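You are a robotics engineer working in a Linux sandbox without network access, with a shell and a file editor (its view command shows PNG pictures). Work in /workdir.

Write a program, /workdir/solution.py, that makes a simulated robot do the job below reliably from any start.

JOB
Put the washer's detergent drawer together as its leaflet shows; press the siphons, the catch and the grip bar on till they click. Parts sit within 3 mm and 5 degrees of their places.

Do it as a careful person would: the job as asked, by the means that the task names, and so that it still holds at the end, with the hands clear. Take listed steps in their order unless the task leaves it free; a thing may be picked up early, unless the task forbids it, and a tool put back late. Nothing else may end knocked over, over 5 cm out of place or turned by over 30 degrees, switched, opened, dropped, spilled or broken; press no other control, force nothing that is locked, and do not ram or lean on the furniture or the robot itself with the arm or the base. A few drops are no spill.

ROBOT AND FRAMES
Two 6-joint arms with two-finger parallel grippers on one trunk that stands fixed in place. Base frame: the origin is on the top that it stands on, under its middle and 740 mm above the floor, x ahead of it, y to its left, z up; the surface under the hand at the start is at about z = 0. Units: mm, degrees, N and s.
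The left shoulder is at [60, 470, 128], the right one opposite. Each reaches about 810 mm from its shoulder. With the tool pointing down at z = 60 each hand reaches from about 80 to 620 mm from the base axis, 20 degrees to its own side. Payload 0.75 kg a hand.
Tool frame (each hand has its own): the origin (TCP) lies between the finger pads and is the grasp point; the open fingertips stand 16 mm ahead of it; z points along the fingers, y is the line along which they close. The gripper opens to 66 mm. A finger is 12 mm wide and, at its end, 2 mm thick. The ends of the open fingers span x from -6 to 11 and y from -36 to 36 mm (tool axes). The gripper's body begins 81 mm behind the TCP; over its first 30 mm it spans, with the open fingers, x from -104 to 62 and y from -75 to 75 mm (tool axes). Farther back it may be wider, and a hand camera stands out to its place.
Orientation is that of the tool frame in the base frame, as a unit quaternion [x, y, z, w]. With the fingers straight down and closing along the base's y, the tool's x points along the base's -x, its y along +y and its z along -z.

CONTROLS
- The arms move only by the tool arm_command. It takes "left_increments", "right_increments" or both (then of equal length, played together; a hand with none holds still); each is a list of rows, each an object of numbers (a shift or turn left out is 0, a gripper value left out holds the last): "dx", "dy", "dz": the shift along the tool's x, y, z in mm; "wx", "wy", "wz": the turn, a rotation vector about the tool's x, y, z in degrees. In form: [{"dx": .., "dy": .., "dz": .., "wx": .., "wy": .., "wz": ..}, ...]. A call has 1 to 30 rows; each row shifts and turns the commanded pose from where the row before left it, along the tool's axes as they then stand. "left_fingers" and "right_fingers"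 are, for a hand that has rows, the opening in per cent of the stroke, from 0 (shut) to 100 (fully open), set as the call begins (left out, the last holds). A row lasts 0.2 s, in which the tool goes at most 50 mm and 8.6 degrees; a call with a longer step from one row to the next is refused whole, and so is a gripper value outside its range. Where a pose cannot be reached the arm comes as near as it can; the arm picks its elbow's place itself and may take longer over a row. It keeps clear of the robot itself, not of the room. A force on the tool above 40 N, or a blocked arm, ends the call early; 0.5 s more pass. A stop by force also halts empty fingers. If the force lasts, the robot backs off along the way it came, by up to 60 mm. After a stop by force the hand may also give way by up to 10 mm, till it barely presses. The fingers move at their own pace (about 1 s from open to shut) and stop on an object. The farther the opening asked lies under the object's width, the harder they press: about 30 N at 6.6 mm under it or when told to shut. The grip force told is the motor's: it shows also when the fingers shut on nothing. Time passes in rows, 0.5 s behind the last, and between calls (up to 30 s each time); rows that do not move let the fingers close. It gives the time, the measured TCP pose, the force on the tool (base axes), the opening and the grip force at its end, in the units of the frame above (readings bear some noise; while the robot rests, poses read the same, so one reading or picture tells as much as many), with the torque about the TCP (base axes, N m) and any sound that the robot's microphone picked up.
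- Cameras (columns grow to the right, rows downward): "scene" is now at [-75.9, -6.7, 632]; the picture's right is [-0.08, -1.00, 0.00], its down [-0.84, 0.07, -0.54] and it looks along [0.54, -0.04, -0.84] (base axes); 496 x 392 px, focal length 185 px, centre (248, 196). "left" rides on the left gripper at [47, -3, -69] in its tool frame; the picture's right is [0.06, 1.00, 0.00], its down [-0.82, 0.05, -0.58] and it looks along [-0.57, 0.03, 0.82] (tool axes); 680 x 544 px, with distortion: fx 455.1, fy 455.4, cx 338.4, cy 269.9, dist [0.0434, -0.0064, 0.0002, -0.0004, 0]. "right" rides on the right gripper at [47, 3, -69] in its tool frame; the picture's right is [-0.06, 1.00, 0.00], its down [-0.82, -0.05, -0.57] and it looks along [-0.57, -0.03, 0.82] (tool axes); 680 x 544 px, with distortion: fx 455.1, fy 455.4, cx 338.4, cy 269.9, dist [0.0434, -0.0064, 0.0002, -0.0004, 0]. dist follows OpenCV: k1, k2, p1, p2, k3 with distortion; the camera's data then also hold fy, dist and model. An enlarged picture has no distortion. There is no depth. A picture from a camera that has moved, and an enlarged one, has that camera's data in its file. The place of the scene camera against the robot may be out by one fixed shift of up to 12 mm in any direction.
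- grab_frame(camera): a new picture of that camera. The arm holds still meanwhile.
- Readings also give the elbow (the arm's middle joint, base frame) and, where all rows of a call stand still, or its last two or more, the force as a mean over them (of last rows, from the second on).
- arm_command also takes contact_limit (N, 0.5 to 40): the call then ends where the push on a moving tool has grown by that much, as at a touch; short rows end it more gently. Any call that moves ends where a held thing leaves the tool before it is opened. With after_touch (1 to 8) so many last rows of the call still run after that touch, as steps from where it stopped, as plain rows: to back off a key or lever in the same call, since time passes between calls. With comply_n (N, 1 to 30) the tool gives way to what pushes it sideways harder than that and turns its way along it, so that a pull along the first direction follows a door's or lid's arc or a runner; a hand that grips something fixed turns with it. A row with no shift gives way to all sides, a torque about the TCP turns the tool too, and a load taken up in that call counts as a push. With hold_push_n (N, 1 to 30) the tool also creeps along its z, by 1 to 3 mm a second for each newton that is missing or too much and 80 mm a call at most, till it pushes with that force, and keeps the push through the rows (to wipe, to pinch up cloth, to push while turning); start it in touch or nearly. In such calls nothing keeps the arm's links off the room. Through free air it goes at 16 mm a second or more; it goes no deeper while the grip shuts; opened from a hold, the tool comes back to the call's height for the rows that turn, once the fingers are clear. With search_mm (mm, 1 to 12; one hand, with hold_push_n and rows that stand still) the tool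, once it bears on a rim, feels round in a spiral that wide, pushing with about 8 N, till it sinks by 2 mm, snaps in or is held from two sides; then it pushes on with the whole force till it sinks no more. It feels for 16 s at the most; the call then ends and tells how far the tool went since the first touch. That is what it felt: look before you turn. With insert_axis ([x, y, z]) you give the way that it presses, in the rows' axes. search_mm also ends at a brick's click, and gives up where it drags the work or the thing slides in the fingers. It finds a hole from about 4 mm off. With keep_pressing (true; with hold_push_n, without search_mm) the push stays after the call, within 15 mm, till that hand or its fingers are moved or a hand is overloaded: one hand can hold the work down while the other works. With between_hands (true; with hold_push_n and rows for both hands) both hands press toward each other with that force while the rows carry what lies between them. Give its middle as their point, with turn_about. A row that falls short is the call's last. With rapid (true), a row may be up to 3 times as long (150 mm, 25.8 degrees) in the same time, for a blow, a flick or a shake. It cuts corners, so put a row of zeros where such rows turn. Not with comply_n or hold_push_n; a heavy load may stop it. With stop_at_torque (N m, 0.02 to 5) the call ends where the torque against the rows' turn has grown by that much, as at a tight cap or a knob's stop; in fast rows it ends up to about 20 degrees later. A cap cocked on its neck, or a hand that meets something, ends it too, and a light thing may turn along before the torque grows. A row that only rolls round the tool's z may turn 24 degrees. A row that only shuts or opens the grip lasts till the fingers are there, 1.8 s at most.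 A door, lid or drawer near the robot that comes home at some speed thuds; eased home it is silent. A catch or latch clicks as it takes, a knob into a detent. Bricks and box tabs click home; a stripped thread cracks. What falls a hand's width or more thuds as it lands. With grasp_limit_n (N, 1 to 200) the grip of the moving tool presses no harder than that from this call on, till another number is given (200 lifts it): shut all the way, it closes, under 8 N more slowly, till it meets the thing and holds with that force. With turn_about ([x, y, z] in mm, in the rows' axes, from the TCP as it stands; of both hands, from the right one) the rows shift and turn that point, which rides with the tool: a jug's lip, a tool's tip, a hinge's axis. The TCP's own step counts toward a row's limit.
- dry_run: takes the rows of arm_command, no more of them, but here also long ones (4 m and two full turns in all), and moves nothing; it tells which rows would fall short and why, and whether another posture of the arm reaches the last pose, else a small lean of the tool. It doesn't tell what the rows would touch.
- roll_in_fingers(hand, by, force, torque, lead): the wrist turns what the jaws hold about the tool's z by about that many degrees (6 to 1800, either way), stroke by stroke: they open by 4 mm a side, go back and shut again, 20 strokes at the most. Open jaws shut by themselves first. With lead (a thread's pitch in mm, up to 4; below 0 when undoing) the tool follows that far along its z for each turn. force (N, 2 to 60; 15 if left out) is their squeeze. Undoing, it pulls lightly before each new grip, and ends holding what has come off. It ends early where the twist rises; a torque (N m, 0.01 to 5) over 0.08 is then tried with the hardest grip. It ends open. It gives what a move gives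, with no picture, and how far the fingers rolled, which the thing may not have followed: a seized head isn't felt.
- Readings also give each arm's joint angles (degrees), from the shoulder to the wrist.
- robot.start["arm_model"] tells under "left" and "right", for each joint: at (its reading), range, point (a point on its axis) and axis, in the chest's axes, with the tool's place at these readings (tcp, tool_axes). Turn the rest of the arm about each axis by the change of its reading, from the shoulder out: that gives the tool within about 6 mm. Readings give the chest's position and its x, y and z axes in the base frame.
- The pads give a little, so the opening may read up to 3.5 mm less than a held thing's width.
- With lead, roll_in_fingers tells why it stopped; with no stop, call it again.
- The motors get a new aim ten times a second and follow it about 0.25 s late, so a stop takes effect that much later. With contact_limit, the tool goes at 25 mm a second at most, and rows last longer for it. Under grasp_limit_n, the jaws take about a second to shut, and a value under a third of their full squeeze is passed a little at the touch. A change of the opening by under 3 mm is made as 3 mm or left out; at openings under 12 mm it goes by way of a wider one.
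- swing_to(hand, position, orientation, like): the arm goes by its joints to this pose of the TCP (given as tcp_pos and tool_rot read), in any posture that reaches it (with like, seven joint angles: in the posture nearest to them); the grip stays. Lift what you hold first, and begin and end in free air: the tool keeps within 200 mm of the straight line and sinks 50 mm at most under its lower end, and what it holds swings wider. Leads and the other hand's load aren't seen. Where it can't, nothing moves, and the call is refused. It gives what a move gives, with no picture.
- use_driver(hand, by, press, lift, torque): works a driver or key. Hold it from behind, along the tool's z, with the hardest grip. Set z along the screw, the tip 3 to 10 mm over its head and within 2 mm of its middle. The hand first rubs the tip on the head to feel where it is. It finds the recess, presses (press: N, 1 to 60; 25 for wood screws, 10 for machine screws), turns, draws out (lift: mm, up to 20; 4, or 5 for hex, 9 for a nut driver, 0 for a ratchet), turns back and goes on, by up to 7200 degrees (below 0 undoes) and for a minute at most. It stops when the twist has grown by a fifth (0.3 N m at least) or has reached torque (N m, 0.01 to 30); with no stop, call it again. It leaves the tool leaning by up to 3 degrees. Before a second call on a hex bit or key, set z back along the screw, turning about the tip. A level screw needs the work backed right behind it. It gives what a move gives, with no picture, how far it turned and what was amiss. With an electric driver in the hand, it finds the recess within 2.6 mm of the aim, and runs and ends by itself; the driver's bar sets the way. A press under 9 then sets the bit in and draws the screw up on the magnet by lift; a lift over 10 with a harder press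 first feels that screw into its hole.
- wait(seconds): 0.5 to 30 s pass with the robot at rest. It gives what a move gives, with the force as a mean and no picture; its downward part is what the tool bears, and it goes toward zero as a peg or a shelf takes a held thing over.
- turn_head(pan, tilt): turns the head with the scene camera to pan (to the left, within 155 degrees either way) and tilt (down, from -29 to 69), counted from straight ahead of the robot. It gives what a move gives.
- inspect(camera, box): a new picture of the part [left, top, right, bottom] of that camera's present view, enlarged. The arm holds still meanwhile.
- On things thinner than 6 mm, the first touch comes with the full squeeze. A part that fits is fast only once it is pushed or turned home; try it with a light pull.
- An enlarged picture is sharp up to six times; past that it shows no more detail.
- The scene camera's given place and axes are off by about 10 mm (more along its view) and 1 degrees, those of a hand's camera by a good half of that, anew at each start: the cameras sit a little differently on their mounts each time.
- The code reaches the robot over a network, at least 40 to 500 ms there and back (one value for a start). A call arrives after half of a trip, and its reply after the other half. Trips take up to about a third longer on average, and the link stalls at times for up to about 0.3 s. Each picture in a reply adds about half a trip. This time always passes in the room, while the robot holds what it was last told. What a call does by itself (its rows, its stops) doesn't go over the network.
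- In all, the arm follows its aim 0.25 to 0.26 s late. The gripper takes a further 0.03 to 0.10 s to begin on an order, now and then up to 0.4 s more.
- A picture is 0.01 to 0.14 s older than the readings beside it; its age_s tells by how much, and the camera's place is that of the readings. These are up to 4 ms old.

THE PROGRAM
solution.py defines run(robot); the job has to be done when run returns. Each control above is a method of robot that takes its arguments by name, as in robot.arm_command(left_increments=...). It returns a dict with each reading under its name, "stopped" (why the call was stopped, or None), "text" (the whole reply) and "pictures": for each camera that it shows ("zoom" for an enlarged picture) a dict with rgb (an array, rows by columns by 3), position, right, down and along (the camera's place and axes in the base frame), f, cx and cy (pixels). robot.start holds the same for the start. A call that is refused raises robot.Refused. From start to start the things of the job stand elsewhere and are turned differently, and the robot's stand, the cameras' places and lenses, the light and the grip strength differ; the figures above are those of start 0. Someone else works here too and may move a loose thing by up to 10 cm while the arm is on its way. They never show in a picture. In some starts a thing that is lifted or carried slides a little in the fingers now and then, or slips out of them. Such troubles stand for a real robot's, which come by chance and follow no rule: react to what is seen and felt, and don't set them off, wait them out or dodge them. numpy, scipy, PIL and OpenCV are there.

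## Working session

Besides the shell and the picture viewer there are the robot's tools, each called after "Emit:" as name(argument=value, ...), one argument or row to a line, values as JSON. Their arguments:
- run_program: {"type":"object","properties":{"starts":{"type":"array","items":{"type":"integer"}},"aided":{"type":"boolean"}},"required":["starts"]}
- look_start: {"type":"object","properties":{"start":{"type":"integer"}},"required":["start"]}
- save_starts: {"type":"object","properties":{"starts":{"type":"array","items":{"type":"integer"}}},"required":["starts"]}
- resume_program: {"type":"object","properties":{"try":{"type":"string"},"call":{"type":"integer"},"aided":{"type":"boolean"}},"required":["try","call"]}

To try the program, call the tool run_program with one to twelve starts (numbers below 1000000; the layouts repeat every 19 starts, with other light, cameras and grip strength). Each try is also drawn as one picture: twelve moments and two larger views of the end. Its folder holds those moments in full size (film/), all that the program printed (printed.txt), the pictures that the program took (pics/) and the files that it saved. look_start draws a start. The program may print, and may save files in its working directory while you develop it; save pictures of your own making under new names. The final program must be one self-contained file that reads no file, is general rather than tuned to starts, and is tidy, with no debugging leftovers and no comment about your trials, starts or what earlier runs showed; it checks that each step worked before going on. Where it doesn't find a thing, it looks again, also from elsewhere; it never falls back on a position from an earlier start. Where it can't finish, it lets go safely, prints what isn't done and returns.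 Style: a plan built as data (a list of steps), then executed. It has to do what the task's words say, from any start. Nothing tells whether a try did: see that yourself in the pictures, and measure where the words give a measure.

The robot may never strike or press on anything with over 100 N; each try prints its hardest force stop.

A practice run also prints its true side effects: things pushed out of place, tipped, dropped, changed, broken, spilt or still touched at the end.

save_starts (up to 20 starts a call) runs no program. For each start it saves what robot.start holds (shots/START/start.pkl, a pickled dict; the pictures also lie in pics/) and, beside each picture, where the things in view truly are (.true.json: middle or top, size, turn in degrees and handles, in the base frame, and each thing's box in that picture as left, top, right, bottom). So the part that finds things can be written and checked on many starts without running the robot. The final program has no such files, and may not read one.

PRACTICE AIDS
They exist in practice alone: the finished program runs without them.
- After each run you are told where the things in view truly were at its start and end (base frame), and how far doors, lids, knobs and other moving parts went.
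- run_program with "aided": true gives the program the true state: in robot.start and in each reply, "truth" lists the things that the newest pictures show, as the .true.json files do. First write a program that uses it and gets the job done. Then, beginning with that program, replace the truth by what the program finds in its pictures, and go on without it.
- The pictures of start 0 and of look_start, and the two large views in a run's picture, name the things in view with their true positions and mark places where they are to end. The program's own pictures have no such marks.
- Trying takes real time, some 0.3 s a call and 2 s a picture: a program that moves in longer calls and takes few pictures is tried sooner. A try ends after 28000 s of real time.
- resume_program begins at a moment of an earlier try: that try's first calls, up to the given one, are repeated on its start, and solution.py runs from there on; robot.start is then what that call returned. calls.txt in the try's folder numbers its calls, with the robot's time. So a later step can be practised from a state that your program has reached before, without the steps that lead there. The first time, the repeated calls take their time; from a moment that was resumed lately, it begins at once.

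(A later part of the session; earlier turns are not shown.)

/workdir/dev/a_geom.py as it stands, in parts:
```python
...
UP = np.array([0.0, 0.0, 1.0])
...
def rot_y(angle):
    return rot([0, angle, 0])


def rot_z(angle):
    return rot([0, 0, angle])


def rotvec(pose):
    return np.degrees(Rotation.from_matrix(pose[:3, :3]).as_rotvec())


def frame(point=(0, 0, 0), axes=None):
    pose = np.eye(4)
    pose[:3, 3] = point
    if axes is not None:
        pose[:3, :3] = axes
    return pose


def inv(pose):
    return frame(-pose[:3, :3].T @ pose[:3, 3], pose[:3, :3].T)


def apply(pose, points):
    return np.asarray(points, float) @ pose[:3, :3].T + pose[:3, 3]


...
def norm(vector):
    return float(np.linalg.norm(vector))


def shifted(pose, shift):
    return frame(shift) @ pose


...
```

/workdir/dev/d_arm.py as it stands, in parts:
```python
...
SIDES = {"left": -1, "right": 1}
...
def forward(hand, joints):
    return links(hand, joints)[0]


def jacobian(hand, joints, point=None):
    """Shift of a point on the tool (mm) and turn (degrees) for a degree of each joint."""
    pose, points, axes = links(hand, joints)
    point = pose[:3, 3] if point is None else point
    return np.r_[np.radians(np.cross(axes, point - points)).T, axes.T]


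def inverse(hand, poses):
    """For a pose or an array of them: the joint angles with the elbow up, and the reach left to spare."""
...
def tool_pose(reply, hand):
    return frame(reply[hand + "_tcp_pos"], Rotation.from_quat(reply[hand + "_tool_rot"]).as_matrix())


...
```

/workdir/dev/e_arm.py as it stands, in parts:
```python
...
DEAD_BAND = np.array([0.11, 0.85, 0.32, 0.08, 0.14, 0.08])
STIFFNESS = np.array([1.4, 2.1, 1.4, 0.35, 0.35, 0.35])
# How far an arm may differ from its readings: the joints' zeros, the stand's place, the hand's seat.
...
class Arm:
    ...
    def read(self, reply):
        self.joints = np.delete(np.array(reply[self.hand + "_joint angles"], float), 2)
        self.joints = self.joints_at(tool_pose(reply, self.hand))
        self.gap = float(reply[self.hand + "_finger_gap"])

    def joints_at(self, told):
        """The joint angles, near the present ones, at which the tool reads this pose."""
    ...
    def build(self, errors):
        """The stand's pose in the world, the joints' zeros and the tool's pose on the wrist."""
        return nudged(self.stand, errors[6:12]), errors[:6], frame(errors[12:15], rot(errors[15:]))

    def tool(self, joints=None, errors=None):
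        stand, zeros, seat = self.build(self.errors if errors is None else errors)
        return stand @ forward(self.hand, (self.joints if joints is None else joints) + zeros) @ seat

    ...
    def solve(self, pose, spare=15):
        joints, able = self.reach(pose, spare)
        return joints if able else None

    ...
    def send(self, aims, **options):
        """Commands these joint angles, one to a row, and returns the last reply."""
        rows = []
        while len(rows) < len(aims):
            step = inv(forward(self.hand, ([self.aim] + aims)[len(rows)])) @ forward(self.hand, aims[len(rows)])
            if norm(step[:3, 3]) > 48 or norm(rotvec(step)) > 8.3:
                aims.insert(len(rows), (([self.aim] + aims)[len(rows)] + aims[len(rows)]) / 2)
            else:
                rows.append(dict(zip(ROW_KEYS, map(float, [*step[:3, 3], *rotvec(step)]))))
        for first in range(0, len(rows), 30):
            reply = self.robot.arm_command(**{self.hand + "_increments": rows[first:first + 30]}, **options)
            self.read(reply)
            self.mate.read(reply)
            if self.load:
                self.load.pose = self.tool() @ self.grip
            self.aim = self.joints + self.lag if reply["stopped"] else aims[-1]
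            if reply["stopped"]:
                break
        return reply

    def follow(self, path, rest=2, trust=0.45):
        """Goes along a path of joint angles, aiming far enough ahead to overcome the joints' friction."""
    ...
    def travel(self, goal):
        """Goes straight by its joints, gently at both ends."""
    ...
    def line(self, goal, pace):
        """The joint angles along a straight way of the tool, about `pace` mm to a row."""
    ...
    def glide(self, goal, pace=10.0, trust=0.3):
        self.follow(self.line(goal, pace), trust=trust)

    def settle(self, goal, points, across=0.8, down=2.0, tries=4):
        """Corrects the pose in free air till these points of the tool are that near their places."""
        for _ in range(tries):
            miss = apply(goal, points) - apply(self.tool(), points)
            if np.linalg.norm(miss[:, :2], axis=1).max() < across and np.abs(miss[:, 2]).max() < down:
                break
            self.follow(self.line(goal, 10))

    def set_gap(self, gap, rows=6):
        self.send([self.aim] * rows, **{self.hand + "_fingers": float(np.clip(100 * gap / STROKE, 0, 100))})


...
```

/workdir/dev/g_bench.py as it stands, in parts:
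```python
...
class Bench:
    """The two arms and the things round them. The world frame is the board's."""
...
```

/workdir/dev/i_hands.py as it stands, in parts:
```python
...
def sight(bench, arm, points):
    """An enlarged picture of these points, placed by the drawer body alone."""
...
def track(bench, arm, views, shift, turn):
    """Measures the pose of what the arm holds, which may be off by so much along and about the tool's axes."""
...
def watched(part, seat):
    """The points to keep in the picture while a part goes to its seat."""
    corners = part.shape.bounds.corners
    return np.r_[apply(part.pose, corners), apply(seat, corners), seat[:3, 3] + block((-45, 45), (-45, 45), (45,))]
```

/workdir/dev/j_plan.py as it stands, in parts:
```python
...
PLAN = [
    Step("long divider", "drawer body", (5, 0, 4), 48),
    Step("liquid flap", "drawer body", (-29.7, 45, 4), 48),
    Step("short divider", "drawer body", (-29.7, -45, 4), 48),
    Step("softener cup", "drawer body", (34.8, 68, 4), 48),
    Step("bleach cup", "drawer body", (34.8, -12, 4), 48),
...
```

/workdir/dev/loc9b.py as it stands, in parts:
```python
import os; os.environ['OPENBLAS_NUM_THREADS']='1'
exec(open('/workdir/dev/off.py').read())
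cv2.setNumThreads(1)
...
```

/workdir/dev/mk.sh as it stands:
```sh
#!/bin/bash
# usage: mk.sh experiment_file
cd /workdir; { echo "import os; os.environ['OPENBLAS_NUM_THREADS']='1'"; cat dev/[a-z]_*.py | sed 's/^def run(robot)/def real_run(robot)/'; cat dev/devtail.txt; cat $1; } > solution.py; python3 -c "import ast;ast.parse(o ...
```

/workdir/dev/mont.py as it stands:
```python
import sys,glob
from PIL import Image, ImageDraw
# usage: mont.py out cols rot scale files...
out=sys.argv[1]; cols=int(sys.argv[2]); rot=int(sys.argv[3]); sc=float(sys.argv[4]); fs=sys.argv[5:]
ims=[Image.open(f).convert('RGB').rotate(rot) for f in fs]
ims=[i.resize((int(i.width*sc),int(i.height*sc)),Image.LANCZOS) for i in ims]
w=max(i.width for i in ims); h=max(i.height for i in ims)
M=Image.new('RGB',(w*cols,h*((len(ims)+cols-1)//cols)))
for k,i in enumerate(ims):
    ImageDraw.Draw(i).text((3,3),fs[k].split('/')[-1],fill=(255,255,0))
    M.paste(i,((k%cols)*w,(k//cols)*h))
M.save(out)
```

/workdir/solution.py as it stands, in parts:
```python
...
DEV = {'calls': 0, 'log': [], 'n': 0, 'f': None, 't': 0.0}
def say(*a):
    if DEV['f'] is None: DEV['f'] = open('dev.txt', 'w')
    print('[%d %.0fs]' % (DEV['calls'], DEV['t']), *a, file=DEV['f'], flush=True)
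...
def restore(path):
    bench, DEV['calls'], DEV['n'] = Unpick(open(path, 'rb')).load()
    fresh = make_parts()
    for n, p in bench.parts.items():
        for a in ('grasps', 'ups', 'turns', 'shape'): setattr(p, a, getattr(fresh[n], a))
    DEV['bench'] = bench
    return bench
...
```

View /tmp/m.png

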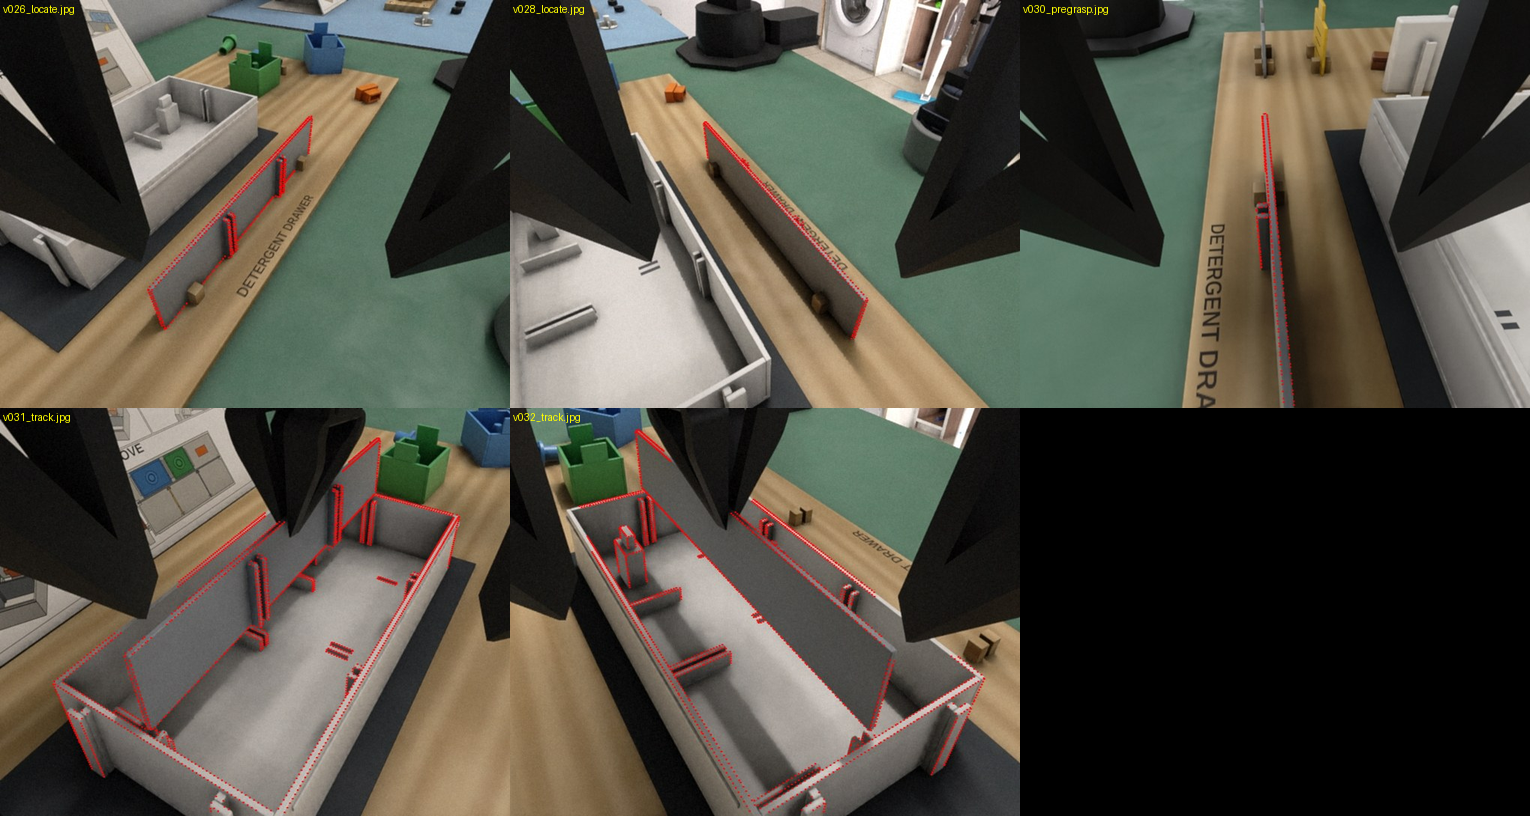

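```bash
cd /workdir; cat > /tmp/x2.txt <<'E'
def dev_run(robot):
    b = restore('/workdir/runs/017_start1/ck_hover.pkl')
    step = PLAN[0]; part = b.parts[step.part]; host = b.body; seat = host.pose @ frame(step.seat)
    arm = [a for a in b.arms if a.load][0]
    ends = np.array([[0, -126, 0], [0, 126, 0.]])
    def rel(): return (apply(inv(seat) @ part.pose, ends) - ends).ravel()
    def see():
        v = sight(b, arm.mate, watched(part, seat)); track(b, arm, [v], (1, .4, 1), (.3, 1.5, .3))
    for dx, dy in ((0, 0), (0, 0), (1.2, 0), (0, 1.2), (-1.2, 0), (0, -1.2)):
        goal = lambda h: shifted(seat, [dx, dy, h]) @ inv(arm.grip)
        arm.glide(goal(52), 5); arm.settle(goal(52), apply(arm.grip, ends), 0.6, 1.5, 5)
        say('TRY', dx, dy, 'model', rel()); see(); say('  seen', rel())
        for h in (44, 38):
            arm.follow(arm.line(goal(h), 2), trust=0); say('  to', h, 'model', rel(), 'F', DEV['log'][-1][3][arm.hand + '_wrist_force'])
        see(); say('  seen', rel())
        arm.follow(arm.line(shifted(arm.tool(), UP * (55 - rel()[[2, 5]].min())), 4), trust=0)
E
dev/mk.sh /tmp/x2.txt
```

```text
(no output)
```

Emit:
resume_program(
  try="017_start1",
  call=60,
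)

```text
start 1: the program ran to its end; ended at 214 s after 32 calls; force stops 0; side effects: drawer long is still touched; picture: runs/018_start1/film.png
truly, at the start (base frame, mm): long divider middle [251.0, 0.0, 33.0], turned -90.0 degrees; short divider middle [259.0, 310.0, 40.0], turned -90.0 degrees; liquid flap middle [319.0, 310.0, 40.0], turned -90.0 degrees; softener cup middle [555.0, -363.0, 38.0], turned -173.0 degrees; bleach cup middle [384.0, -230.0, 39.0], turned -90.0 degrees; front panel middle [411.0, 398.0, 46.0], turned 93.0 degrees; softener siphon middle [437.0, -467.0, 13.0], turned 87.0 degrees; bleach siphon middle [461.0, -405.0, 16.0], turned -38.0 degrees; release catch middle [323.0, -272.0, 18.0], turned 178.0 degrees; grip bar middle [555.0, 291.0, 15.0], turned -104.0 degrees; drawer body middle [389.0, 4.0, 37.0], turned -90.0 degrees; detergent drawer board middle [379.0, 10.0, 12.0], turned -90.0 degrees; detergent drawer leaflet middle [649.0, 10.0, 133.0], turned -90.0 degrees
truly, at the end (base frame, mm): long divider middle [392.0, -1.0, 73.0], turned -90.0 degrees; short divider middle [259.0, 310.0, 40.0], turned -90.0 degrees; liquid flap middle [319.0, 310.0, 40.0], turned -90.0 degrees; softener cup middle [556.0, -363.0, 38.0], turned -173.0 degrees; bleach cup middle [384.0, -230.0, 39.0], turned -90.0 degrees; front panel middle [411.0, 398.0, 46.0], turned 93.0 degrees; softener siphon middle [437.0, -467.0, 13.0], turned 87.0 degrees; bleach siphon middle [461.0, -405.0, 16.0], turned -38.0 degrees; release catch middle [323.0, -272.0, 18.0], turned 178.0 degrees; grip bar middle [555.0, 291.0, 15.0], turned -104.0 degrees; drawer body middle [389.0, 4.0, 37.0], turned -90.0 degrees; detergent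 drawer board middle [379.0, 10.0, 12.0], turned -90.0 degrees; detergent drawer leaflet middle [649.0, 10.0, 133.0], turned -90.0 degrees
Traceback (most recent call last):
  File "solution.py", line 1764, in run
    try: dev_run(robot)
         ~~~~~~~^^^^^^^
  File "solution.py", line 1782, in dev_run
    arm.follow(arm.line(shifted(arm.tool(), UP * (55 - rel()[[2, 5]].min())), 4), trust=0)
               ~~~~~~~~^^^^^^^^^^^^^^^^^^^^^^^^^^^^^^^^^^^^^^^^^^^^^^^^^^^^^^^^^
  File "solution.py", line 942, in line
    raise Setback(f"the way is out of the {self.hand} arm's reach")
<run_path>.Setback: the way is out of the left arm's reach
```

```bash
cd /workdir; grep -v -e sight -e '^ ' runs/018_start1/dev.txt; python3 dev/mont.py /tmp/m.png 3 0 0.75 $(ls runs/018_start1/v*track.jpg | head -6)
```

```text
[66 175s] TRY 0 0 model [-0.18 -1.28 51.99  0.12 -1.28 51.45]
[67 175s] v033_track score=0.89 moved=[-0.13 0.19 -0.11 -0.10 0.04 -0.00]
[67 175s]   seen [-0.33 -1.13 52.1  -0.02 -1.13 51.12]
[68 177s]   to 44 model [ 0.45 -1.55 48.18  0.58 -1.55 46.49] F [5.6, -7.2, 4.6]
[69 180s]   to 38 model [ 0.22 -1.27 39.79  0.01 -1.27 38.45] F [6.4, -9.7, 5.0]
[70 180s] v034_track score=0.87 moved=[0.22 0.29 0.61 -3.19 0.02 0.03]
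[70 180s]   seen [ 0.49 -2.12 47.47  0.15 -2.58 32.12]
[77 192s] TRY 0 0 model [-0.36 -0.74 50.48 -0.63 -0.74 49.8 ]
[78 192s] v035_track score=0.90 moved=[-0.07 -0.36 -0.67 -0.87 -0.10 -0.03]
[78 192s]   seen [-0.46 -1.43 51.73 -0.59 -1.47 47.22]
[79 194s]   to 44 model [ 0.64 -0.67 53.7   1.39 -0.7  50.25] F [-11.1, 14.1, -4.2]
[80 197s]   to 38 model [ 0.62 -1.87 44.2   0.73 -1.89 40.76] F [5.6, -6.9, 4.6]
[81 197s] v036_track score=0.86 moved=[0.05 -0.12 -0.05 -1.69 0.04 0.05]
[81 197s]   seen [ 0.77 -2.59 47.87  0.64 -2.83 37.01]
[88 209s] TRY 1.2 0 model [ 1.7  -1.09 51.09  1.21 -1.09 50.32]
[89 209s] v037_track score=0.84 moved=[-0.08 -0.37 -0.15 -0.51 -0.02 -0.16]
[89 209s]   seen [ 1.28 -1.67 52.06  1.5  -1.69 49.05]
[90 212s]   to 44 model [ 0.37  2.28 30.47  0.76  2.27 32.54] F [-4.6, 5.5, -3.4]
[91 214s]   to 38 model [ 1.32  1.43 33.05  1.21  1.43 34.4 ] F [-8.4, 10.4, -5.4]
[92 214s] v038_track score=0.72 moved=[0.06 0.71 -1.49 -7.3 1.30 -0.25]
[92 214s]   seen [ 0.48  0.2  47.69  1.13 -1.65 17.22]
[92 214s] Traceback (most recent call last):
<run_path>.Setback: the way is out of the left arm's reach
```

View /tmp/m.png

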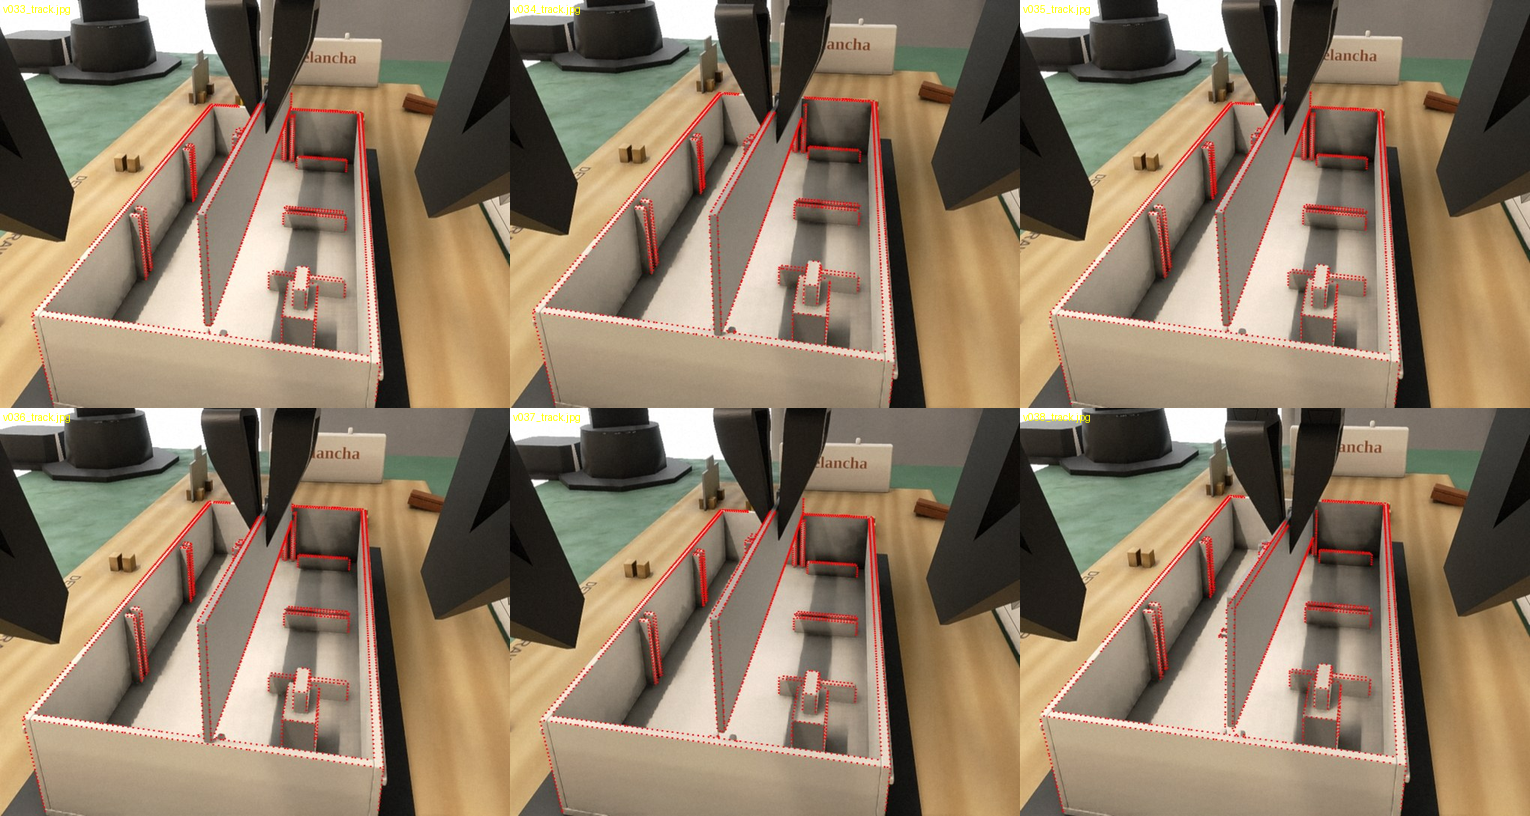

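```bash
cd /workdir; cat > dev/jl.py <<'E'
exec(open('/workdir/dev/off.py').read())
L=pickle.load(open(f'/workdir/runs/{sys.argv[1]}/log.pkl','rb')); hand=sys.argv[2]; k=list(SIDES).index(hand)
lo,hi=int(sys.argv[3]),int(sys.argv[4])
prev=None
f=lambda v,p=2:' '.join(f'%{p+4}.{p}f'%x for x in v)
for i,(n,name,args,r,st) in enumerate(L):
    if name!='arm_command' or hand+'_increments' not in args: continue
    nxt=[e for e in L[i+1:] if e[4]]
    if not nxt: break
    aim,lag=nxt[0][4][k]; q=inverse(hand,tool_pose(r,hand))[0]
    if lo<=n<=hi: print(n,'%2d'%len(args[hand+'_increments']),'q',f(q,1),'| dq',f(q-prev if prev is not None else q*0),'| aim-q',f(aim-q),'| lag',f(st[k][1]),'| F',f(r[hand+'_wrist_force'],0))
    prev=q
E
python3 dev/jl.py 018_start1 left 0 100;  python3 dev/jl.py 017_start1 left 0 100
```

```text
61  3 q  50.8  44.3  43.9   9.3  85.7 -36.7 | dq   0.00   0.00   0.00   0.00   0.00  -0.00 | aim-q   0.02  -0.08   0.45  -0.30  -0.14  -0.19 | lag  -0.01  -0.59   0.28  -0.21  -0.12  -0.03 | F    1   -2    1
62  3 q  50.8  44.4  43.9   9.4  85.6 -36.8 | dq  -0.04   0.04  -0.02   0.10  -0.14  -0.06 | aim-q   0.17   0.29  -0.05  -0.45   0.23  -0.10 | lag   0.01  -0.52   0.23  -0.24  -0.09  -0.05 | F    5   -6    4
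63  3 q  50.8  44.5  43.3   9.4  86.6 -36.8 | dq   0.04   0.14  -0.64  -0.06   0.97  -0.00 | aim-q   0.21   0.11   0.55  -0.50  -0.55  -0.09 | lag   0.07  -0.44   0.18  -0.32   0.03  -0.06 | F   -6    9   -2
64  3 q  50.9  44.6  43.3   9.3  86.3 -36.8 | dq   0.08   0.11   0.03  -0.02  -0.26  -0.04 | aim-q   0.15  -0.38   1.21  -0.52  -0.88  -0.06 | lag   0.11  -0.42   0.41  -0.38  -0.29  -0.07 | F    0    0    1
65  3 q  51.0  44.6  44.1   8.9  85.7 -36.8 | dq   0.11  -0.03   0.82  -0.44  -0.63   0.01 | aim-q   0.02  -0.69   0.61  -0.12  -0.45  -0.05 | lag   0.12  -0.45   0.62  -0.43  -0.49  -0.06 | F    9  -10    2
66  3 q  51.0  44.6  43.7   9.2  85.7 -36.8 | dq  -0.00   0.04  -0.42   0.29  -0.01   0.02 | aim-q  -0.06  -0.67   0.23  -0.16  -0.14  -0.06 | lag   0.07  -0.47   0.47  -0.28  -0.41  -0.06 | F    8  -10    3
68  6 q  51.0  44.5  44.7   9.2  84.5 -36.9 | dq  -0.02  -0.11   1.03  -0.01  -1.15  -0.10 | aim-q  -0.04  -0.32   1.19  -0.30  -0.49  -0.11 | lag   0.03  -0.51   0.51  -0.26  -0.32  -0.06 | F    6   -7    5
69  7 q  51.0  44.5  46.3   9.2  83.1 -36.9 | dq   0.01   0.00   1.55   0.03  -1.44  -0.07 | aim-q  -0.04   0.02   0.76  -0.31  -0.18  -0.17 | lag   0.03  -0.51   0.51  -0.26  -0.32  -0.06 | F    6  -10    5
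71  8 q  51.0  44.7  41.8   9.1  87.5 -36.4 | dq   0.03   0.20  -4.43  -0.14   4.42   0.56 | aim-q   0.01   0.10  -0.14  -0.20  -0.08  -0.05 | lag   0.03  -0.51   0.51  -0.26  -0.32  -0.06 | F  -12   15   -5
72  5 q  51.6  49.1  34.7   7.1  93.0 -35.8 | dq   0.59   4.40  -7.16  -1.97   5.50   0.60 | aim-q   0.27  -0.29   1.72  -0.41  -1.26   0.25 | lag   0.03  -0.51   0.51  -0.26  -0.32  -0.06 | F  -13   18   -5
73  3 q  51.7  49.1  36.2   7.0  92.1 -35.4 | dq   0.05  -0.04   1.50  -0.05  -0.90   0.39 | aim-q   0.19  -2.14   1.32  -0.31  -0.96  -0.08 | lag   0.07  -0.70   0.96  -0.28  -0.65   0.01 | F   11  -12    0
74  3 q  51.7  49.0  35.8   6.9  92.2 -35.5 | dq   0.08  -0.06  -0.36  -0.16   0.10  -0.07 | aim-q   0.13  -2.34   1.41  -0.14  -1.08  -0.19 | lag   0.10  -0.96   0.98  -0.29  -0.73  -0.06 | F   -2    4   -6
75  3 q  51.8  48.9  35.9   6.9  92.1 -35.4 | dq   0.03  -0.10   0.04  -0.02  -0.06   0.03 | aim-q   0.07  -2.47   1.83  -0.01  -1.20  -0.24 | lag   0.10  -1.20   1.15  -0.22  -0.85  -0.10 | F    7   -7   -1
76  3 q  51.8  48.9  35.7   6.9  92.2 -35.4 | dq   0.01   0.02  -0.12  -0.00   0.10   0.03 | aim-q   0.04  -2.68   2.11   0.07  -1.36  -0.32 | lag   0.09  -1.39   1.31  -0.14  -0.95  -0.15 | F   11  -13   -0
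77  3 q  51.8  48.4  36.8   7.2  91.3 -35.5 | dq  -0.01  -0.58   1.09   0.29  -0.90  -0.08 | aim-q   0.02  -2.31   1.23  -0.14  -0.65  -0.32 | lag   0.07  -1.59   1.53  -0.07  -1.09  -0.22 | F   11  -15    1
79  5 q  51.8  48.5  36.0   6.7  91.9 -35.7 | dq   0.03   0.16  -0.80  -0.46   0.59  -0.17 | aim-q   0.19   0.20   0.75  -0.33  -0.50   0.04 | lag   0.06  -1.53   1.25  -0.12  -0.83  -0.24 | F  -11   14   -4
80 10 q  51.9  48.5  37.9   6.7  90.1 -35.5 | dq   0.10  -0.01   1.85  -0.02  -1.84   0.13 | aim-q   0.07   0.02   1.06  -0.27  -0.25  -0.15 | lag   0.06  -1.53   1.25  -0.12  -0.83  -0.24 | F    6   -7    5
82  7 q  51.9  48.7  33.0   6.6  94.2 -35.3 | dq   0.01   0.22  -4.88  -0.05   4.08   0.27 | aim-q   0.05  -0.06   0.78  -0.07  -0.57  -0.17 | lag   0.06  -1.53   1.25  -0.12  -0.83  -0.24 | F  -13   16   -6
83  5 q  52.3  52.2  27.4   5.5  98.2 -35.2 | dq   0.36   3.48  -5.58  -1.09   3.99   0.05 | aim-q   0.07   0.19   0.70  -0.22  -0.42   0.09 | lag   0.06  -1.53   1.25  -0.12  -0.83  -0.24 | F  -14   17   -5
84  3 q  52.3  52.6  27.2   5.6  98.5 -35.2 | dq  -0.01   0.40  -0.23   0.07   0.29   0.01 | aim-q  -0.08   0.06   0.93  -0.21  -0.64   0.14 | lag   0.03  -1.27   1.18  -0.13  -0.75  -0.17 | F    2   -2    2
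85  3 q  52.2  53.1  26.9   5.7  98.6 -34.9 | dq  -0.04   0.45  -0.31   0.05   0.19   0.30 | aim-q  -0.07  -0.18   1.49  -0.32  -0.97  -0.05 | lag  -0.00  -1.05   1.18  -0.16  -0.76  -0.06 | F  -12   16   -4
86  3 q  52.2  53.4  25.8   5.6  99.2 -34.8 | dq  -0.01   0.34  -1.06  -0.01   0.61   0.06 | aim-q  -0.07  -1.28   3.00  -0.39  -1.76  -0.21 | lag  -0.02  -1.04   1.32  -0.22  -0.85  -0.08 | F    4   -7    3
87  3 q  52.3  53.3  25.5   5.5  99.4 -34.8 | dq   0.04  -0.07  -0.29  -0.15   0.15   0.04 | aim-q  -0.12  -2.27   3.90  -0.29  -2.32  -0.31 | lag  -0.04  -1.18   1.93  -0.28  -1.21  -0.13 | F   -3    5   -2
88  3 q  52.2  53.0  27.6   5.5  97.9 -34.8 | dq  -0.03  -0.33   2.09   0.01  -1.53  -0.02 | aim-q  -0.14  -1.86   2.49  -0.25  -1.22  -0.37 | lag  -0.07  -1.29   2.61  -0.27  -1.65  -0.20 | F   10  -13    3
90  6 q  52.1  52.7  31.9   5.3  95.2 -35.1 | dq  -0.10  -0.34   4.29  -0.19  -2.63  -0.27 | aim-q   0.06  -0.29  -0.63  -0.45   0.65   0.04 | lag  -0.09  -1.25   2.41  -0.27  -1.39  -0.26 | F   -5    6   -3
91  6 q  52.2  52.8  31.1   5.3  95.6 -35.0 | dq   0.01   0.18  -0.78  -0.03   0.36   0.13 | aim-q   0.08  -1.34   1.58  -0.37  -1.03  -0.10 | lag  -0.09  -1.25   2.41  -0.27  -1.39  -0.26 | F   -8   10   -5
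1 15 q  64.0 -29.5 111.3   0.1  97.3  14.7 | dq   0.00  -0.00   0.00   0.00   0.00   0.00 | aim-q  -0.51  -0.02  -0.02  -0.07   0.18  -0.75 | lag   0.00   0.00   0.00   0.00   0.00   0.00 | F    3   -7    5
2 13 q  12.8 -28.3 110.7   1.0  97.6  12.8 | dq -51.21   1.19  -0.61   0.87   0.24  -1.92 | aim-q   1.00   0.74  -0.16  -1.00   0.31   0.97 | lag  -0.15   0.25  -0.10  -0.02   0.10  -0.20 | F    0   -1    2
6 13 q  57.6   3.8  75.5  -0.0 100.9   9.3 | dq  44.83  32.05 -35.27  -0.99   3.35  -3.49 | aim-q   0.04   1.48  -1.40  -0.37   0.76  -0.26 | lag   0.22   0.14  -0.02  -0.31   0.12   0.17 | F   -4    8   -6
8 12 q  63.7  30.3  41.5   4.5 110.7  61.7 | dq   6.13  26.52 -34.00   4.57   9.78  52.40 | aim-q   0.08   1.26  -1.04   0.10   0.43   0.27 | lag   0.14   0.29  -0.34  -0.30   0.27   0.07 | F   -8   16  -10
10 21 q  38.6  11.5  75.6   4.2  90.2 -54.5 | dq -25.12 -18.76  34.18  -0.34 -20.55 -116.22 | aim-q   0.26  -1.03   0.15  -0.68  -0.10   0.17 | lag   0.09   0.32  -0.45  -0.21   0.27   0.11 | F   10   -9    4
12 26 q  52.3  34.0  43.6  15.2 104.2  82.3 | dq  13.68  22.44 -32.08  10.96  13.99 136.80 | aim-q   0.22   0.95  -0.45   0.01   0.09   0.32 | lag   0.17   0.17  -0.37  -0.32   0.20   0.15 | F   -5    7   -2
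14 10 q  38.3   9.9  67.2   8.6 105.2  93.5 | dq -13.98 -24.03  23.65  -6.53   1.04  11.26 | aim-q   0.00  -1.14   0.33  -0.73   0.17   0.35 | lag   0.15   0.15  -0.30  -0.25   0.13   0.17 | F   11   -9    5
16 14 q  25.7  -7.2  78.7   8.2 119.5  27.3 | dq -12.65 -17.18  11.51  -0.38  14.33 -66.23 | aim-q   0.89  -0.61   0.03  -0.77   0.38   0.45 | lag   0.14   0.02  -0.20  -0.37   0.10   0.20 | F    9   -5    6
18 15 q   2.8  -5.9  82.6  -2.4 109.7 -59.3 | dq -22.87   1.37   3.84 -10.63  -9.78 -86.65 | aim-q   1.15   0.49   0.32  -1.38  -0.22   0.73 | lag   0.40   0.09  -0.23  -0.46   0.14   0.30 | F    0    0    4
20 14 q  65.4  -0.9  77.2   0.7 120.6  -6.3 | dq  62.59   4.97  -5.36   3.07  10.90  53.08 | aim-q   0.11   1.01  -0.31  -0.03   0.19   0.08 | lag   0.66  -0.05  -0.16  -0.71   0.07   0.45 | F   -2    4   -3
22 17 q  12.9 -29.2 111.2   0.6  97.5  12.6 | dq -52.47 -28.30  34.04  -0.08 -23.18  18.92 | aim-q   1.47  -0.29  -0.04  -1.21   0.11   1.78 | lag   0.46   0.01  -0.11  -0.53   0.07   0.32 | F    6   -2    4
40 15 q  72.8 -10.2 111.1  -1.7  68.8  13.1 | dq  59.88  19.04  -0.10  -2.33 -28.66   0.50 | aim-q  -0.19   1.12  -0.62   0.42   0.01  -0.53 | lag   0.80   0.18  -0.18  -0.71   0.12   0.73 | F   -2    6   -3
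42 11 q  48.1  -2.0 102.1  12.9  74.0 -55.3 | dq -24.67   8.14  -9.01  14.63   5.16 -68.42 | aim-q  -0.19   1.55  -1.09   0.09   0.39  -0.14 | lag   0.47   0.21  -0.22  -0.35   0.13   0.38 | F   -6    6   -4
44  9 q  64.2  23.7  79.7   7.3  69.1 -24.7 | dq  16.05  25.68 -22.38  -5.63  -4.88  30.55 | aim-q  -0.02   1.25  -0.90  -0.15   0.26   0.14 | lag   0.30   0.35  -0.38  -0.24   0.17   0.25 | F   -5   12   -3
46  6 q  64.4  23.9  79.4   7.0  69.3 -24.4 | dq   0.18   0.21  -0.30  -0.23   0.26   0.35 | aim-q  -0.20   1.05  -0.60   0.08   0.00  -0.21 | lag   0.18   0.37  -0.44  -0.19   0.24   0.19 | F   -1    4   -0
47  6 q  64.5  27.2  81.1   6.8  64.1 -24.4 | dq   0.15   3.36   1.64  -0.26  -5.21  -0.02 | aim-q  -0.04   0.81   0.79  -0.03  -0.53  -0.17 | lag   0.18   0.37  -0.44  -0.19   0.24   0.19 | F    1   -1    3
48  3 q  64.6  27.3  81.6   6.6  63.5 -24.3 | dq   0.06   0.03   0.51  -0.14  -0.61   0.05 | aim-q  -0.21  -1.04   0.55   0.23  -0.10  -0.30 | lag   0.12   0.25  -0.17  -0.13   0.05   0.11 | F    6  -10   -0
49  3 q  64.5  27.3  81.7   6.7  63.6 -24.4 | dq  -0.03   0.02   0.13   0.10   0.07  -0.07 | aim-q  -0.32  -1.26   0.61   0.31  -0.04  -0.38 | lag  -0.00   0.05   0.01   0.01   0.04  -0.04 | F    4  -11    1
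50  4 q  64.5  28.7  82.6   7.0  61.1 -24.7 | dq   0.01   1.38   0.86   0.30  -2.52  -0.29 | aim-q  -0.19   1.00   0.64   0.20  -0.61  -0.26 | lag  -0.10  -0.16   0.14   0.11   0.01  -0.16 | F    0   -1    3
51  3 q  64.5  28.9  82.8   7.2  60.8 -24.9 | dq  -0.05   0.28   0.18   0.12  -0.23  -0.23 | aim-q  -0.17   0.81   0.41   0.00  -0.53   0.03 | lag  -0.12  -0.07   0.19   0.11  -0.14  -0.17 | F   -2    3    2
52  8 q  64.5  29.0  82.8   6.9  60.8 -24.9 | dq   0.04   0.03   0.02  -0.28  -0.09   0.08 | aim-q  -0.21   0.78   0.39   0.28  -0.44  -0.05 | lag  -0.13  -0.06   0.20   0.06  -0.25  -0.07 | F   -2    4    4
53  9 q  64.7  26.5  79.2   6.4  67.2 -23.9 | dq   0.14  -2.46  -3.57  -0.44   6.48   0.98 | aim-q  -0.25  -1.26  -0.89   0.18   0.54  -0.43 | lag  -0.13  -0.06   0.20   0.06  -0.25  -0.07 | F   -0    0   -6
54 12 q  50.7  37.6  35.9   9.5  92.6 -36.2 | dq -14.00  11.09 -43.28   3.05  25.38 -12.31 | aim-q   0.01   0.03   0.59  -0.28  -0.48   0.07 | lag  -0.17  -0.16  -0.03   0.12  -0.06  -0.21 | F  -12   14   -9
55  7 q  50.7  45.1  36.5   9.4  92.0 -36.1 | dq   0.01   7.45   0.57  -0.08  -0.58   0.09 | aim-q   0.30   0.39   0.95  -0.51  -0.35   0.24 | lag  -0.08  -0.36   0.25  -0.03  -0.22  -0.10 | F    3   -3    4
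56  5 q  51.0  44.7  43.2   9.2  86.6 -36.3 | dq   0.32  -0.34   6.73  -0.16  -5.45  -0.25 | aim-q   0.06  -1.90   0.40  -0.44  -0.03  -0.13 | lag   0.00  -0.39   0.36  -0.15  -0.22  -0.02 | F   13  -15    2
```

```bash
cd /workdir; python3 - <<'E'
s=open('/workdir/dev/e_arm.py').read()
a=s.index('    def settle('); b=s.index('    def set_gap(')
s=s[:a]+'''    def fine_step(self, points, shifts):
        """The small change of the joints that shifts these points of the tool so, sparing the sticky joints."""
        stand, zeros, _ = self.build(self.errors)
        tool = self.tool()
        rates = [jacobian(self.hand, self.joints + zeros, point) for point in apply(inv(stand) @ tool, points)]
        rows = np.concatenate([stand[:3, :3] @ rate[:3] * [[1], [1], [0.6]] for rate in rates]) / np.sqrt(len(points))
        wanted = (shifts * np.array([1, 1, 0.6]) + 0 * points).ravel() / np.sqrt(len(points))
        matrix = rows.T @ rows + 0.2 * rates[0][3:].T @ rates[0][3:] + np.diag(STICKINESS ** 2)
        return np.linalg.solve(matrix, rows.T @ wanted)

    def settle(self, goal, points, across=0.8, down=2.0, tries=4):
        """Corrects the pose in free air till these points of the tool are that near their places."""
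        for _ in range(tries):
            miss = apply(goal, points) - apply(self.tool(), points)
            aside, turn = np.linalg.norm(miss[:, :2], axis=1).max(), norm(rotvec(inv(goal) @ self.tool()))
            if aside > 3 or np.abs(miss[:, 2]).max() > 4 or turn > 1.2:
                self.glide(goal)
            elif aside > across or np.abs(miss[:, 2]).max() > down:
                self.follow([self.joints + self.fine_step(points, miss)])
            else:
                break

    def resume(self):
        """Gives the arm an absolute aim, so that the steps sent from now on start from a known pose."""
        pose = forward(self.hand, self.joints)
        self.read(self.robot.swing_to(hand=self.hand, position=pose[:3, 3].tolist(), like=np.insert(self.joints, 2, 0).tolist(),
                                      orientation=Rotation.from_matrix(pose[:3, :3]).as_quat().tolist()))
        self.aim, self.lag = self.joints_at(pose), np.zeros(6)

'''+s[b:]
s=s.replace("STIFFNESS =","STICKINESS = np.array([0.3, 7.0, 1.2, 0.3, 0.3, 0.1])\nSTIFFNESS =")
open('/workdir/dev/e_arm.py','w').write(s)
E
cat > /tmp/x3.txt <<'E'
def dev_run(robot):
    b = Bench(robot); rng = np.random.default_rng(int(abs(robot.start['left_tcp_pos'][1] * 10)))
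    for a in b.arms:
        a.resume(); say(DEV['log'][-1][3]['text'][:300])
        a.travel(np.where(np.arange(6) == 0, a.joints, a.home)); a.travel(a.home)
    a = b.arms[1]; pts = np.array([[0, 0, 50.], [60, 0, 50], [-60, 0, 50]])
    for trial in range(7):
        goal = frame([rng.uniform(350, 420), rng.uniform(-90, 30), 130], rot_z(rng.uniform(0, 90)) @ rot_y(-rng.uniform(25, 45)) @ rot_y(180))
        if a.solve(shifted(goal, [0, 0, 35]), 25) is None: goal = shifted(goal, [-30, -50, 0])
        a.travel(a.solve(shifted(goal, [-60, -120, 60]), 0)); a.travel(a.solve(shifted(goal, [0, 0, 35]), 0)); a.glide(goal)
        for rep in range(2):
            o = []
            for k in range(5):
                m = (apply(goal, pts) - apply(a.tool(), pts)); o.append('%.1f/%.1f' % (np.linalg.norm(m[:, :2], axis=1).max(), m[0, 2]))
                n = DEV['calls']; a.settle(goal, pts, 0.5, 1.5, 1)
                if n == DEV['calls']: break
            say(trial, 'J3 %.0f' % a.joints[2], ' '.join(o), 'lag', a.lag)
            goal = shifted(goal, [*rng.normal(0, 1.2, 2), -4])
E
dev/mk.sh /tmp/x3.txt
```

```text
(no output)
```

Emit:
run_program(
  starts=[0,1,2],
)

```text
start 0: the program ran to its end; ended at 152 s after 86 calls; force stops 0; side effects: none; picture: runs/019_start0/film.png
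truly, at the start (base frame, mm): long divider middle [251.0, 0.0, 33.0], turned -90.0 degrees; short divider middle [259.0, 310.0, 40.0], turned -90.0 degrees; liquid flap middle [319.0, 310.0, 40.0], turned -90.0 degrees; softener cup middle [343.0, -392.0, 39.0], turned -58.0 degrees; bleach cup middle [400.0, -258.0, 39.0], turned -94.0 degrees; front panel middle [449.0, 239.0, 46.0], turned -90.0 degrees; softener siphon middle [427.0, -345.0, 22.0], turned -104.0 degrees; bleach siphon middle [529.0, -379.0, 22.0], turned 24.0 degrees; release catch middle [233.0, -298.0, 18.0], turned 58.0 degrees; grip bar middle [419.0, 287.0, 17.0], turned -104.0 degrees; drawer body middle [389.0, 3.0, 37.0], turned -90.0 degrees; detergent drawer board middle [379.0, 10.0, 12.0], turned -90.0 degrees; detergent drawer leaflet middle [649.0, 10.0, 133.0], turned -90.0 degrees
truly, at the end (base frame, mm): long divider middle [251.0, 0.0, 33.0], turned -90.0 degrees; short divider middle [259.0, 310.0, 40.0], turned -90.0 degrees; liquid flap middle [319.0, 310.0, 40.0], turned -90.0 degrees; softener cup middle [343.0, -392.0, 39.0], turned -58.0 degrees; bleach cup middle [400.0, -258.0, 39.0], turned -94.0 degrees; front panel middle [449.0, 239.0, 46.0], turned -90.0 degrees; softener siphon middle [427.0, -345.0, 22.0], turned -104.0 degrees; release catch middle [233.0, -298.0, 18.0], turned 58.0 degrees; grip bar middle [419.0, 287.0, 17.0], turned -104.0 degrees; drawer body middle [389.0, 3.0, 37.0], turned -90.0 degrees; detergent drawer board middle [379.0, 10.0, 12.0], turned -90.0 degrees; detergent drawer leaflet middle [649.0, 10.0, 133.0], turned -90.0 degrees

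start 1: the program ran to its end; ended at 145 s after 79 calls; force stops 0; side effects: none; picture: runs/019_start1/film.png
truly, at the start (base frame, mm): long divider middle [251.0, 0.0, 33.0], turned -90.0 degrees; short divider middle [259.0, 310.0, 40.0], turned -90.0 degrees; liquid flap middle [319.0, 310.0, 40.0], turned -90.0 degrees; softener cup middle [555.0, -363.0, 38.0], turned -173.0 degrees; bleach cup middle [384.0, -230.0, 39.0], turned -90.0 degrees; front panel middle [411.0, 398.0, 46.0], turned 93.0 degrees; softener siphon middle [437.0, -467.0, 13.0], turned 87.0 degrees; bleach siphon middle [461.0, -405.0, 16.0], turned -38.0 degrees; release catch middle [323.0, -272.0, 18.0], turned 178.0 degrees; grip bar middle [555.0, 291.0, 15.0], turned -104.0 degrees; drawer body middle [389.0, 4.0, 37.0], turned -90.0 degrees; detergent drawer board middle [379.0, 10.0, 12.0], turned -90.0 degrees; detergent drawer leaflet middle [649.0, 10.0, 133.0], turned -90.0 degrees
truly, at the end (base frame, mm): long divider middle [251.0, 0.0, 33.0], turned -90.0 degrees; short divider middle [259.0, 310.0, 40.0], turned -90.0 degrees; liquid flap middle [319.0, 310.0, 40.0], turned -90.0 degrees; softener cup middle [555.0, -363.0, 38.0], turned -173.0 degrees; bleach cup middle [384.0, -230.0, 39.0], turned -90.0 degrees; front panel middle [411.0, 398.0, 46.0], turned 93.0 degrees; release catch middle [323.0, -272.0, 18.0], turned 178.0 degrees; grip bar middle [555.0, 291.0, 15.0], turned -104.0 degrees; drawer body middle [389.0, 4.0, 37.0], turned -90.0 degrees; detergent drawer board middle [379.0, 10.0, 12.0], turned -90.0 degrees; detergent drawer leaflet middle [649.0, 10.0, 133.0], turned -90.0 degrees

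start 2: the program ran to its end; ended at 128 s after 81 calls; force stops 0; side effects: none; picture: runs/019_start2/film.png
truly, at the start (base frame, mm): long divider middle [251.0, 0.0, 33.0], turned -90.0 degrees; short divider middle [259.0, 310.0, 40.0], turned -90.0 degrees; liquid flap middle [319.0, 310.0, 40.0], turned -90.0 degrees; softener cup middle [357.0, -397.0, 39.0], turned 151.0 degrees; bleach cup middle [384.0, -230.0, 39.0], turned -90.0 degrees; front panel middle [432.0, 262.0, 46.0], turned -72.0 degrees; softener siphon middle [479.0, -253.0, 22.0], turned -71.0 degrees; bleach siphon middle [505.0, -376.0, 22.0], turned -70.0 degrees; release catch middle [175.0, -49.0, 9.0], turned -143.0 degrees; grip bar middle [494.0, 388.0, 17.0], turned 158.0 degrees; drawer body middle [389.0, 3.0, 37.0], turned -90.0 degrees; detergent drawer board middle [379.0, 10.0, 12.0], turned -90.0 degrees; detergent drawer leaflet middle [649.0, 10.0, 133.0], turned -90.0 degrees
truly, at the end (base frame, mm): long divider middle [251.0, 0.0, 33.0], turned -90.0 degrees; short divider middle [259.0, 310.0, 40.0], turned -90.0 degrees; liquid flap middle [319.0, 310.0, 40.0], turned -90.0 degrees; softener cup middle [357.0, -397.0, 39.0], turned 151.0 degrees; bleach cup middle [384.0, -230.0, 39.0], turned -90.0 degrees; front panel middle [432.0, 262.0, 46.0], turned -72.0 degrees; softener siphon middle [479.0, -253.0, 22.0], turned -71.0 degrees; bleach siphon middle [505.0, -376.0, 22.0], turned -70.0 degrees; release catch middle [175.0, -49.0, 9.0], turned -143.0 degrees; grip bar middle [494.0, 388.0, 17.0], turned 158.0 degrees; drawer body middle [389.0, 3.0, 37.0], turned -90.0 degrees; detergent drawer board middle [379.0, 10.0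, 12.0], turned -90.0 degrees; detergent drawer leaflet middle [649.0, 10.0, 133.0], turned -90.0 degrees
```

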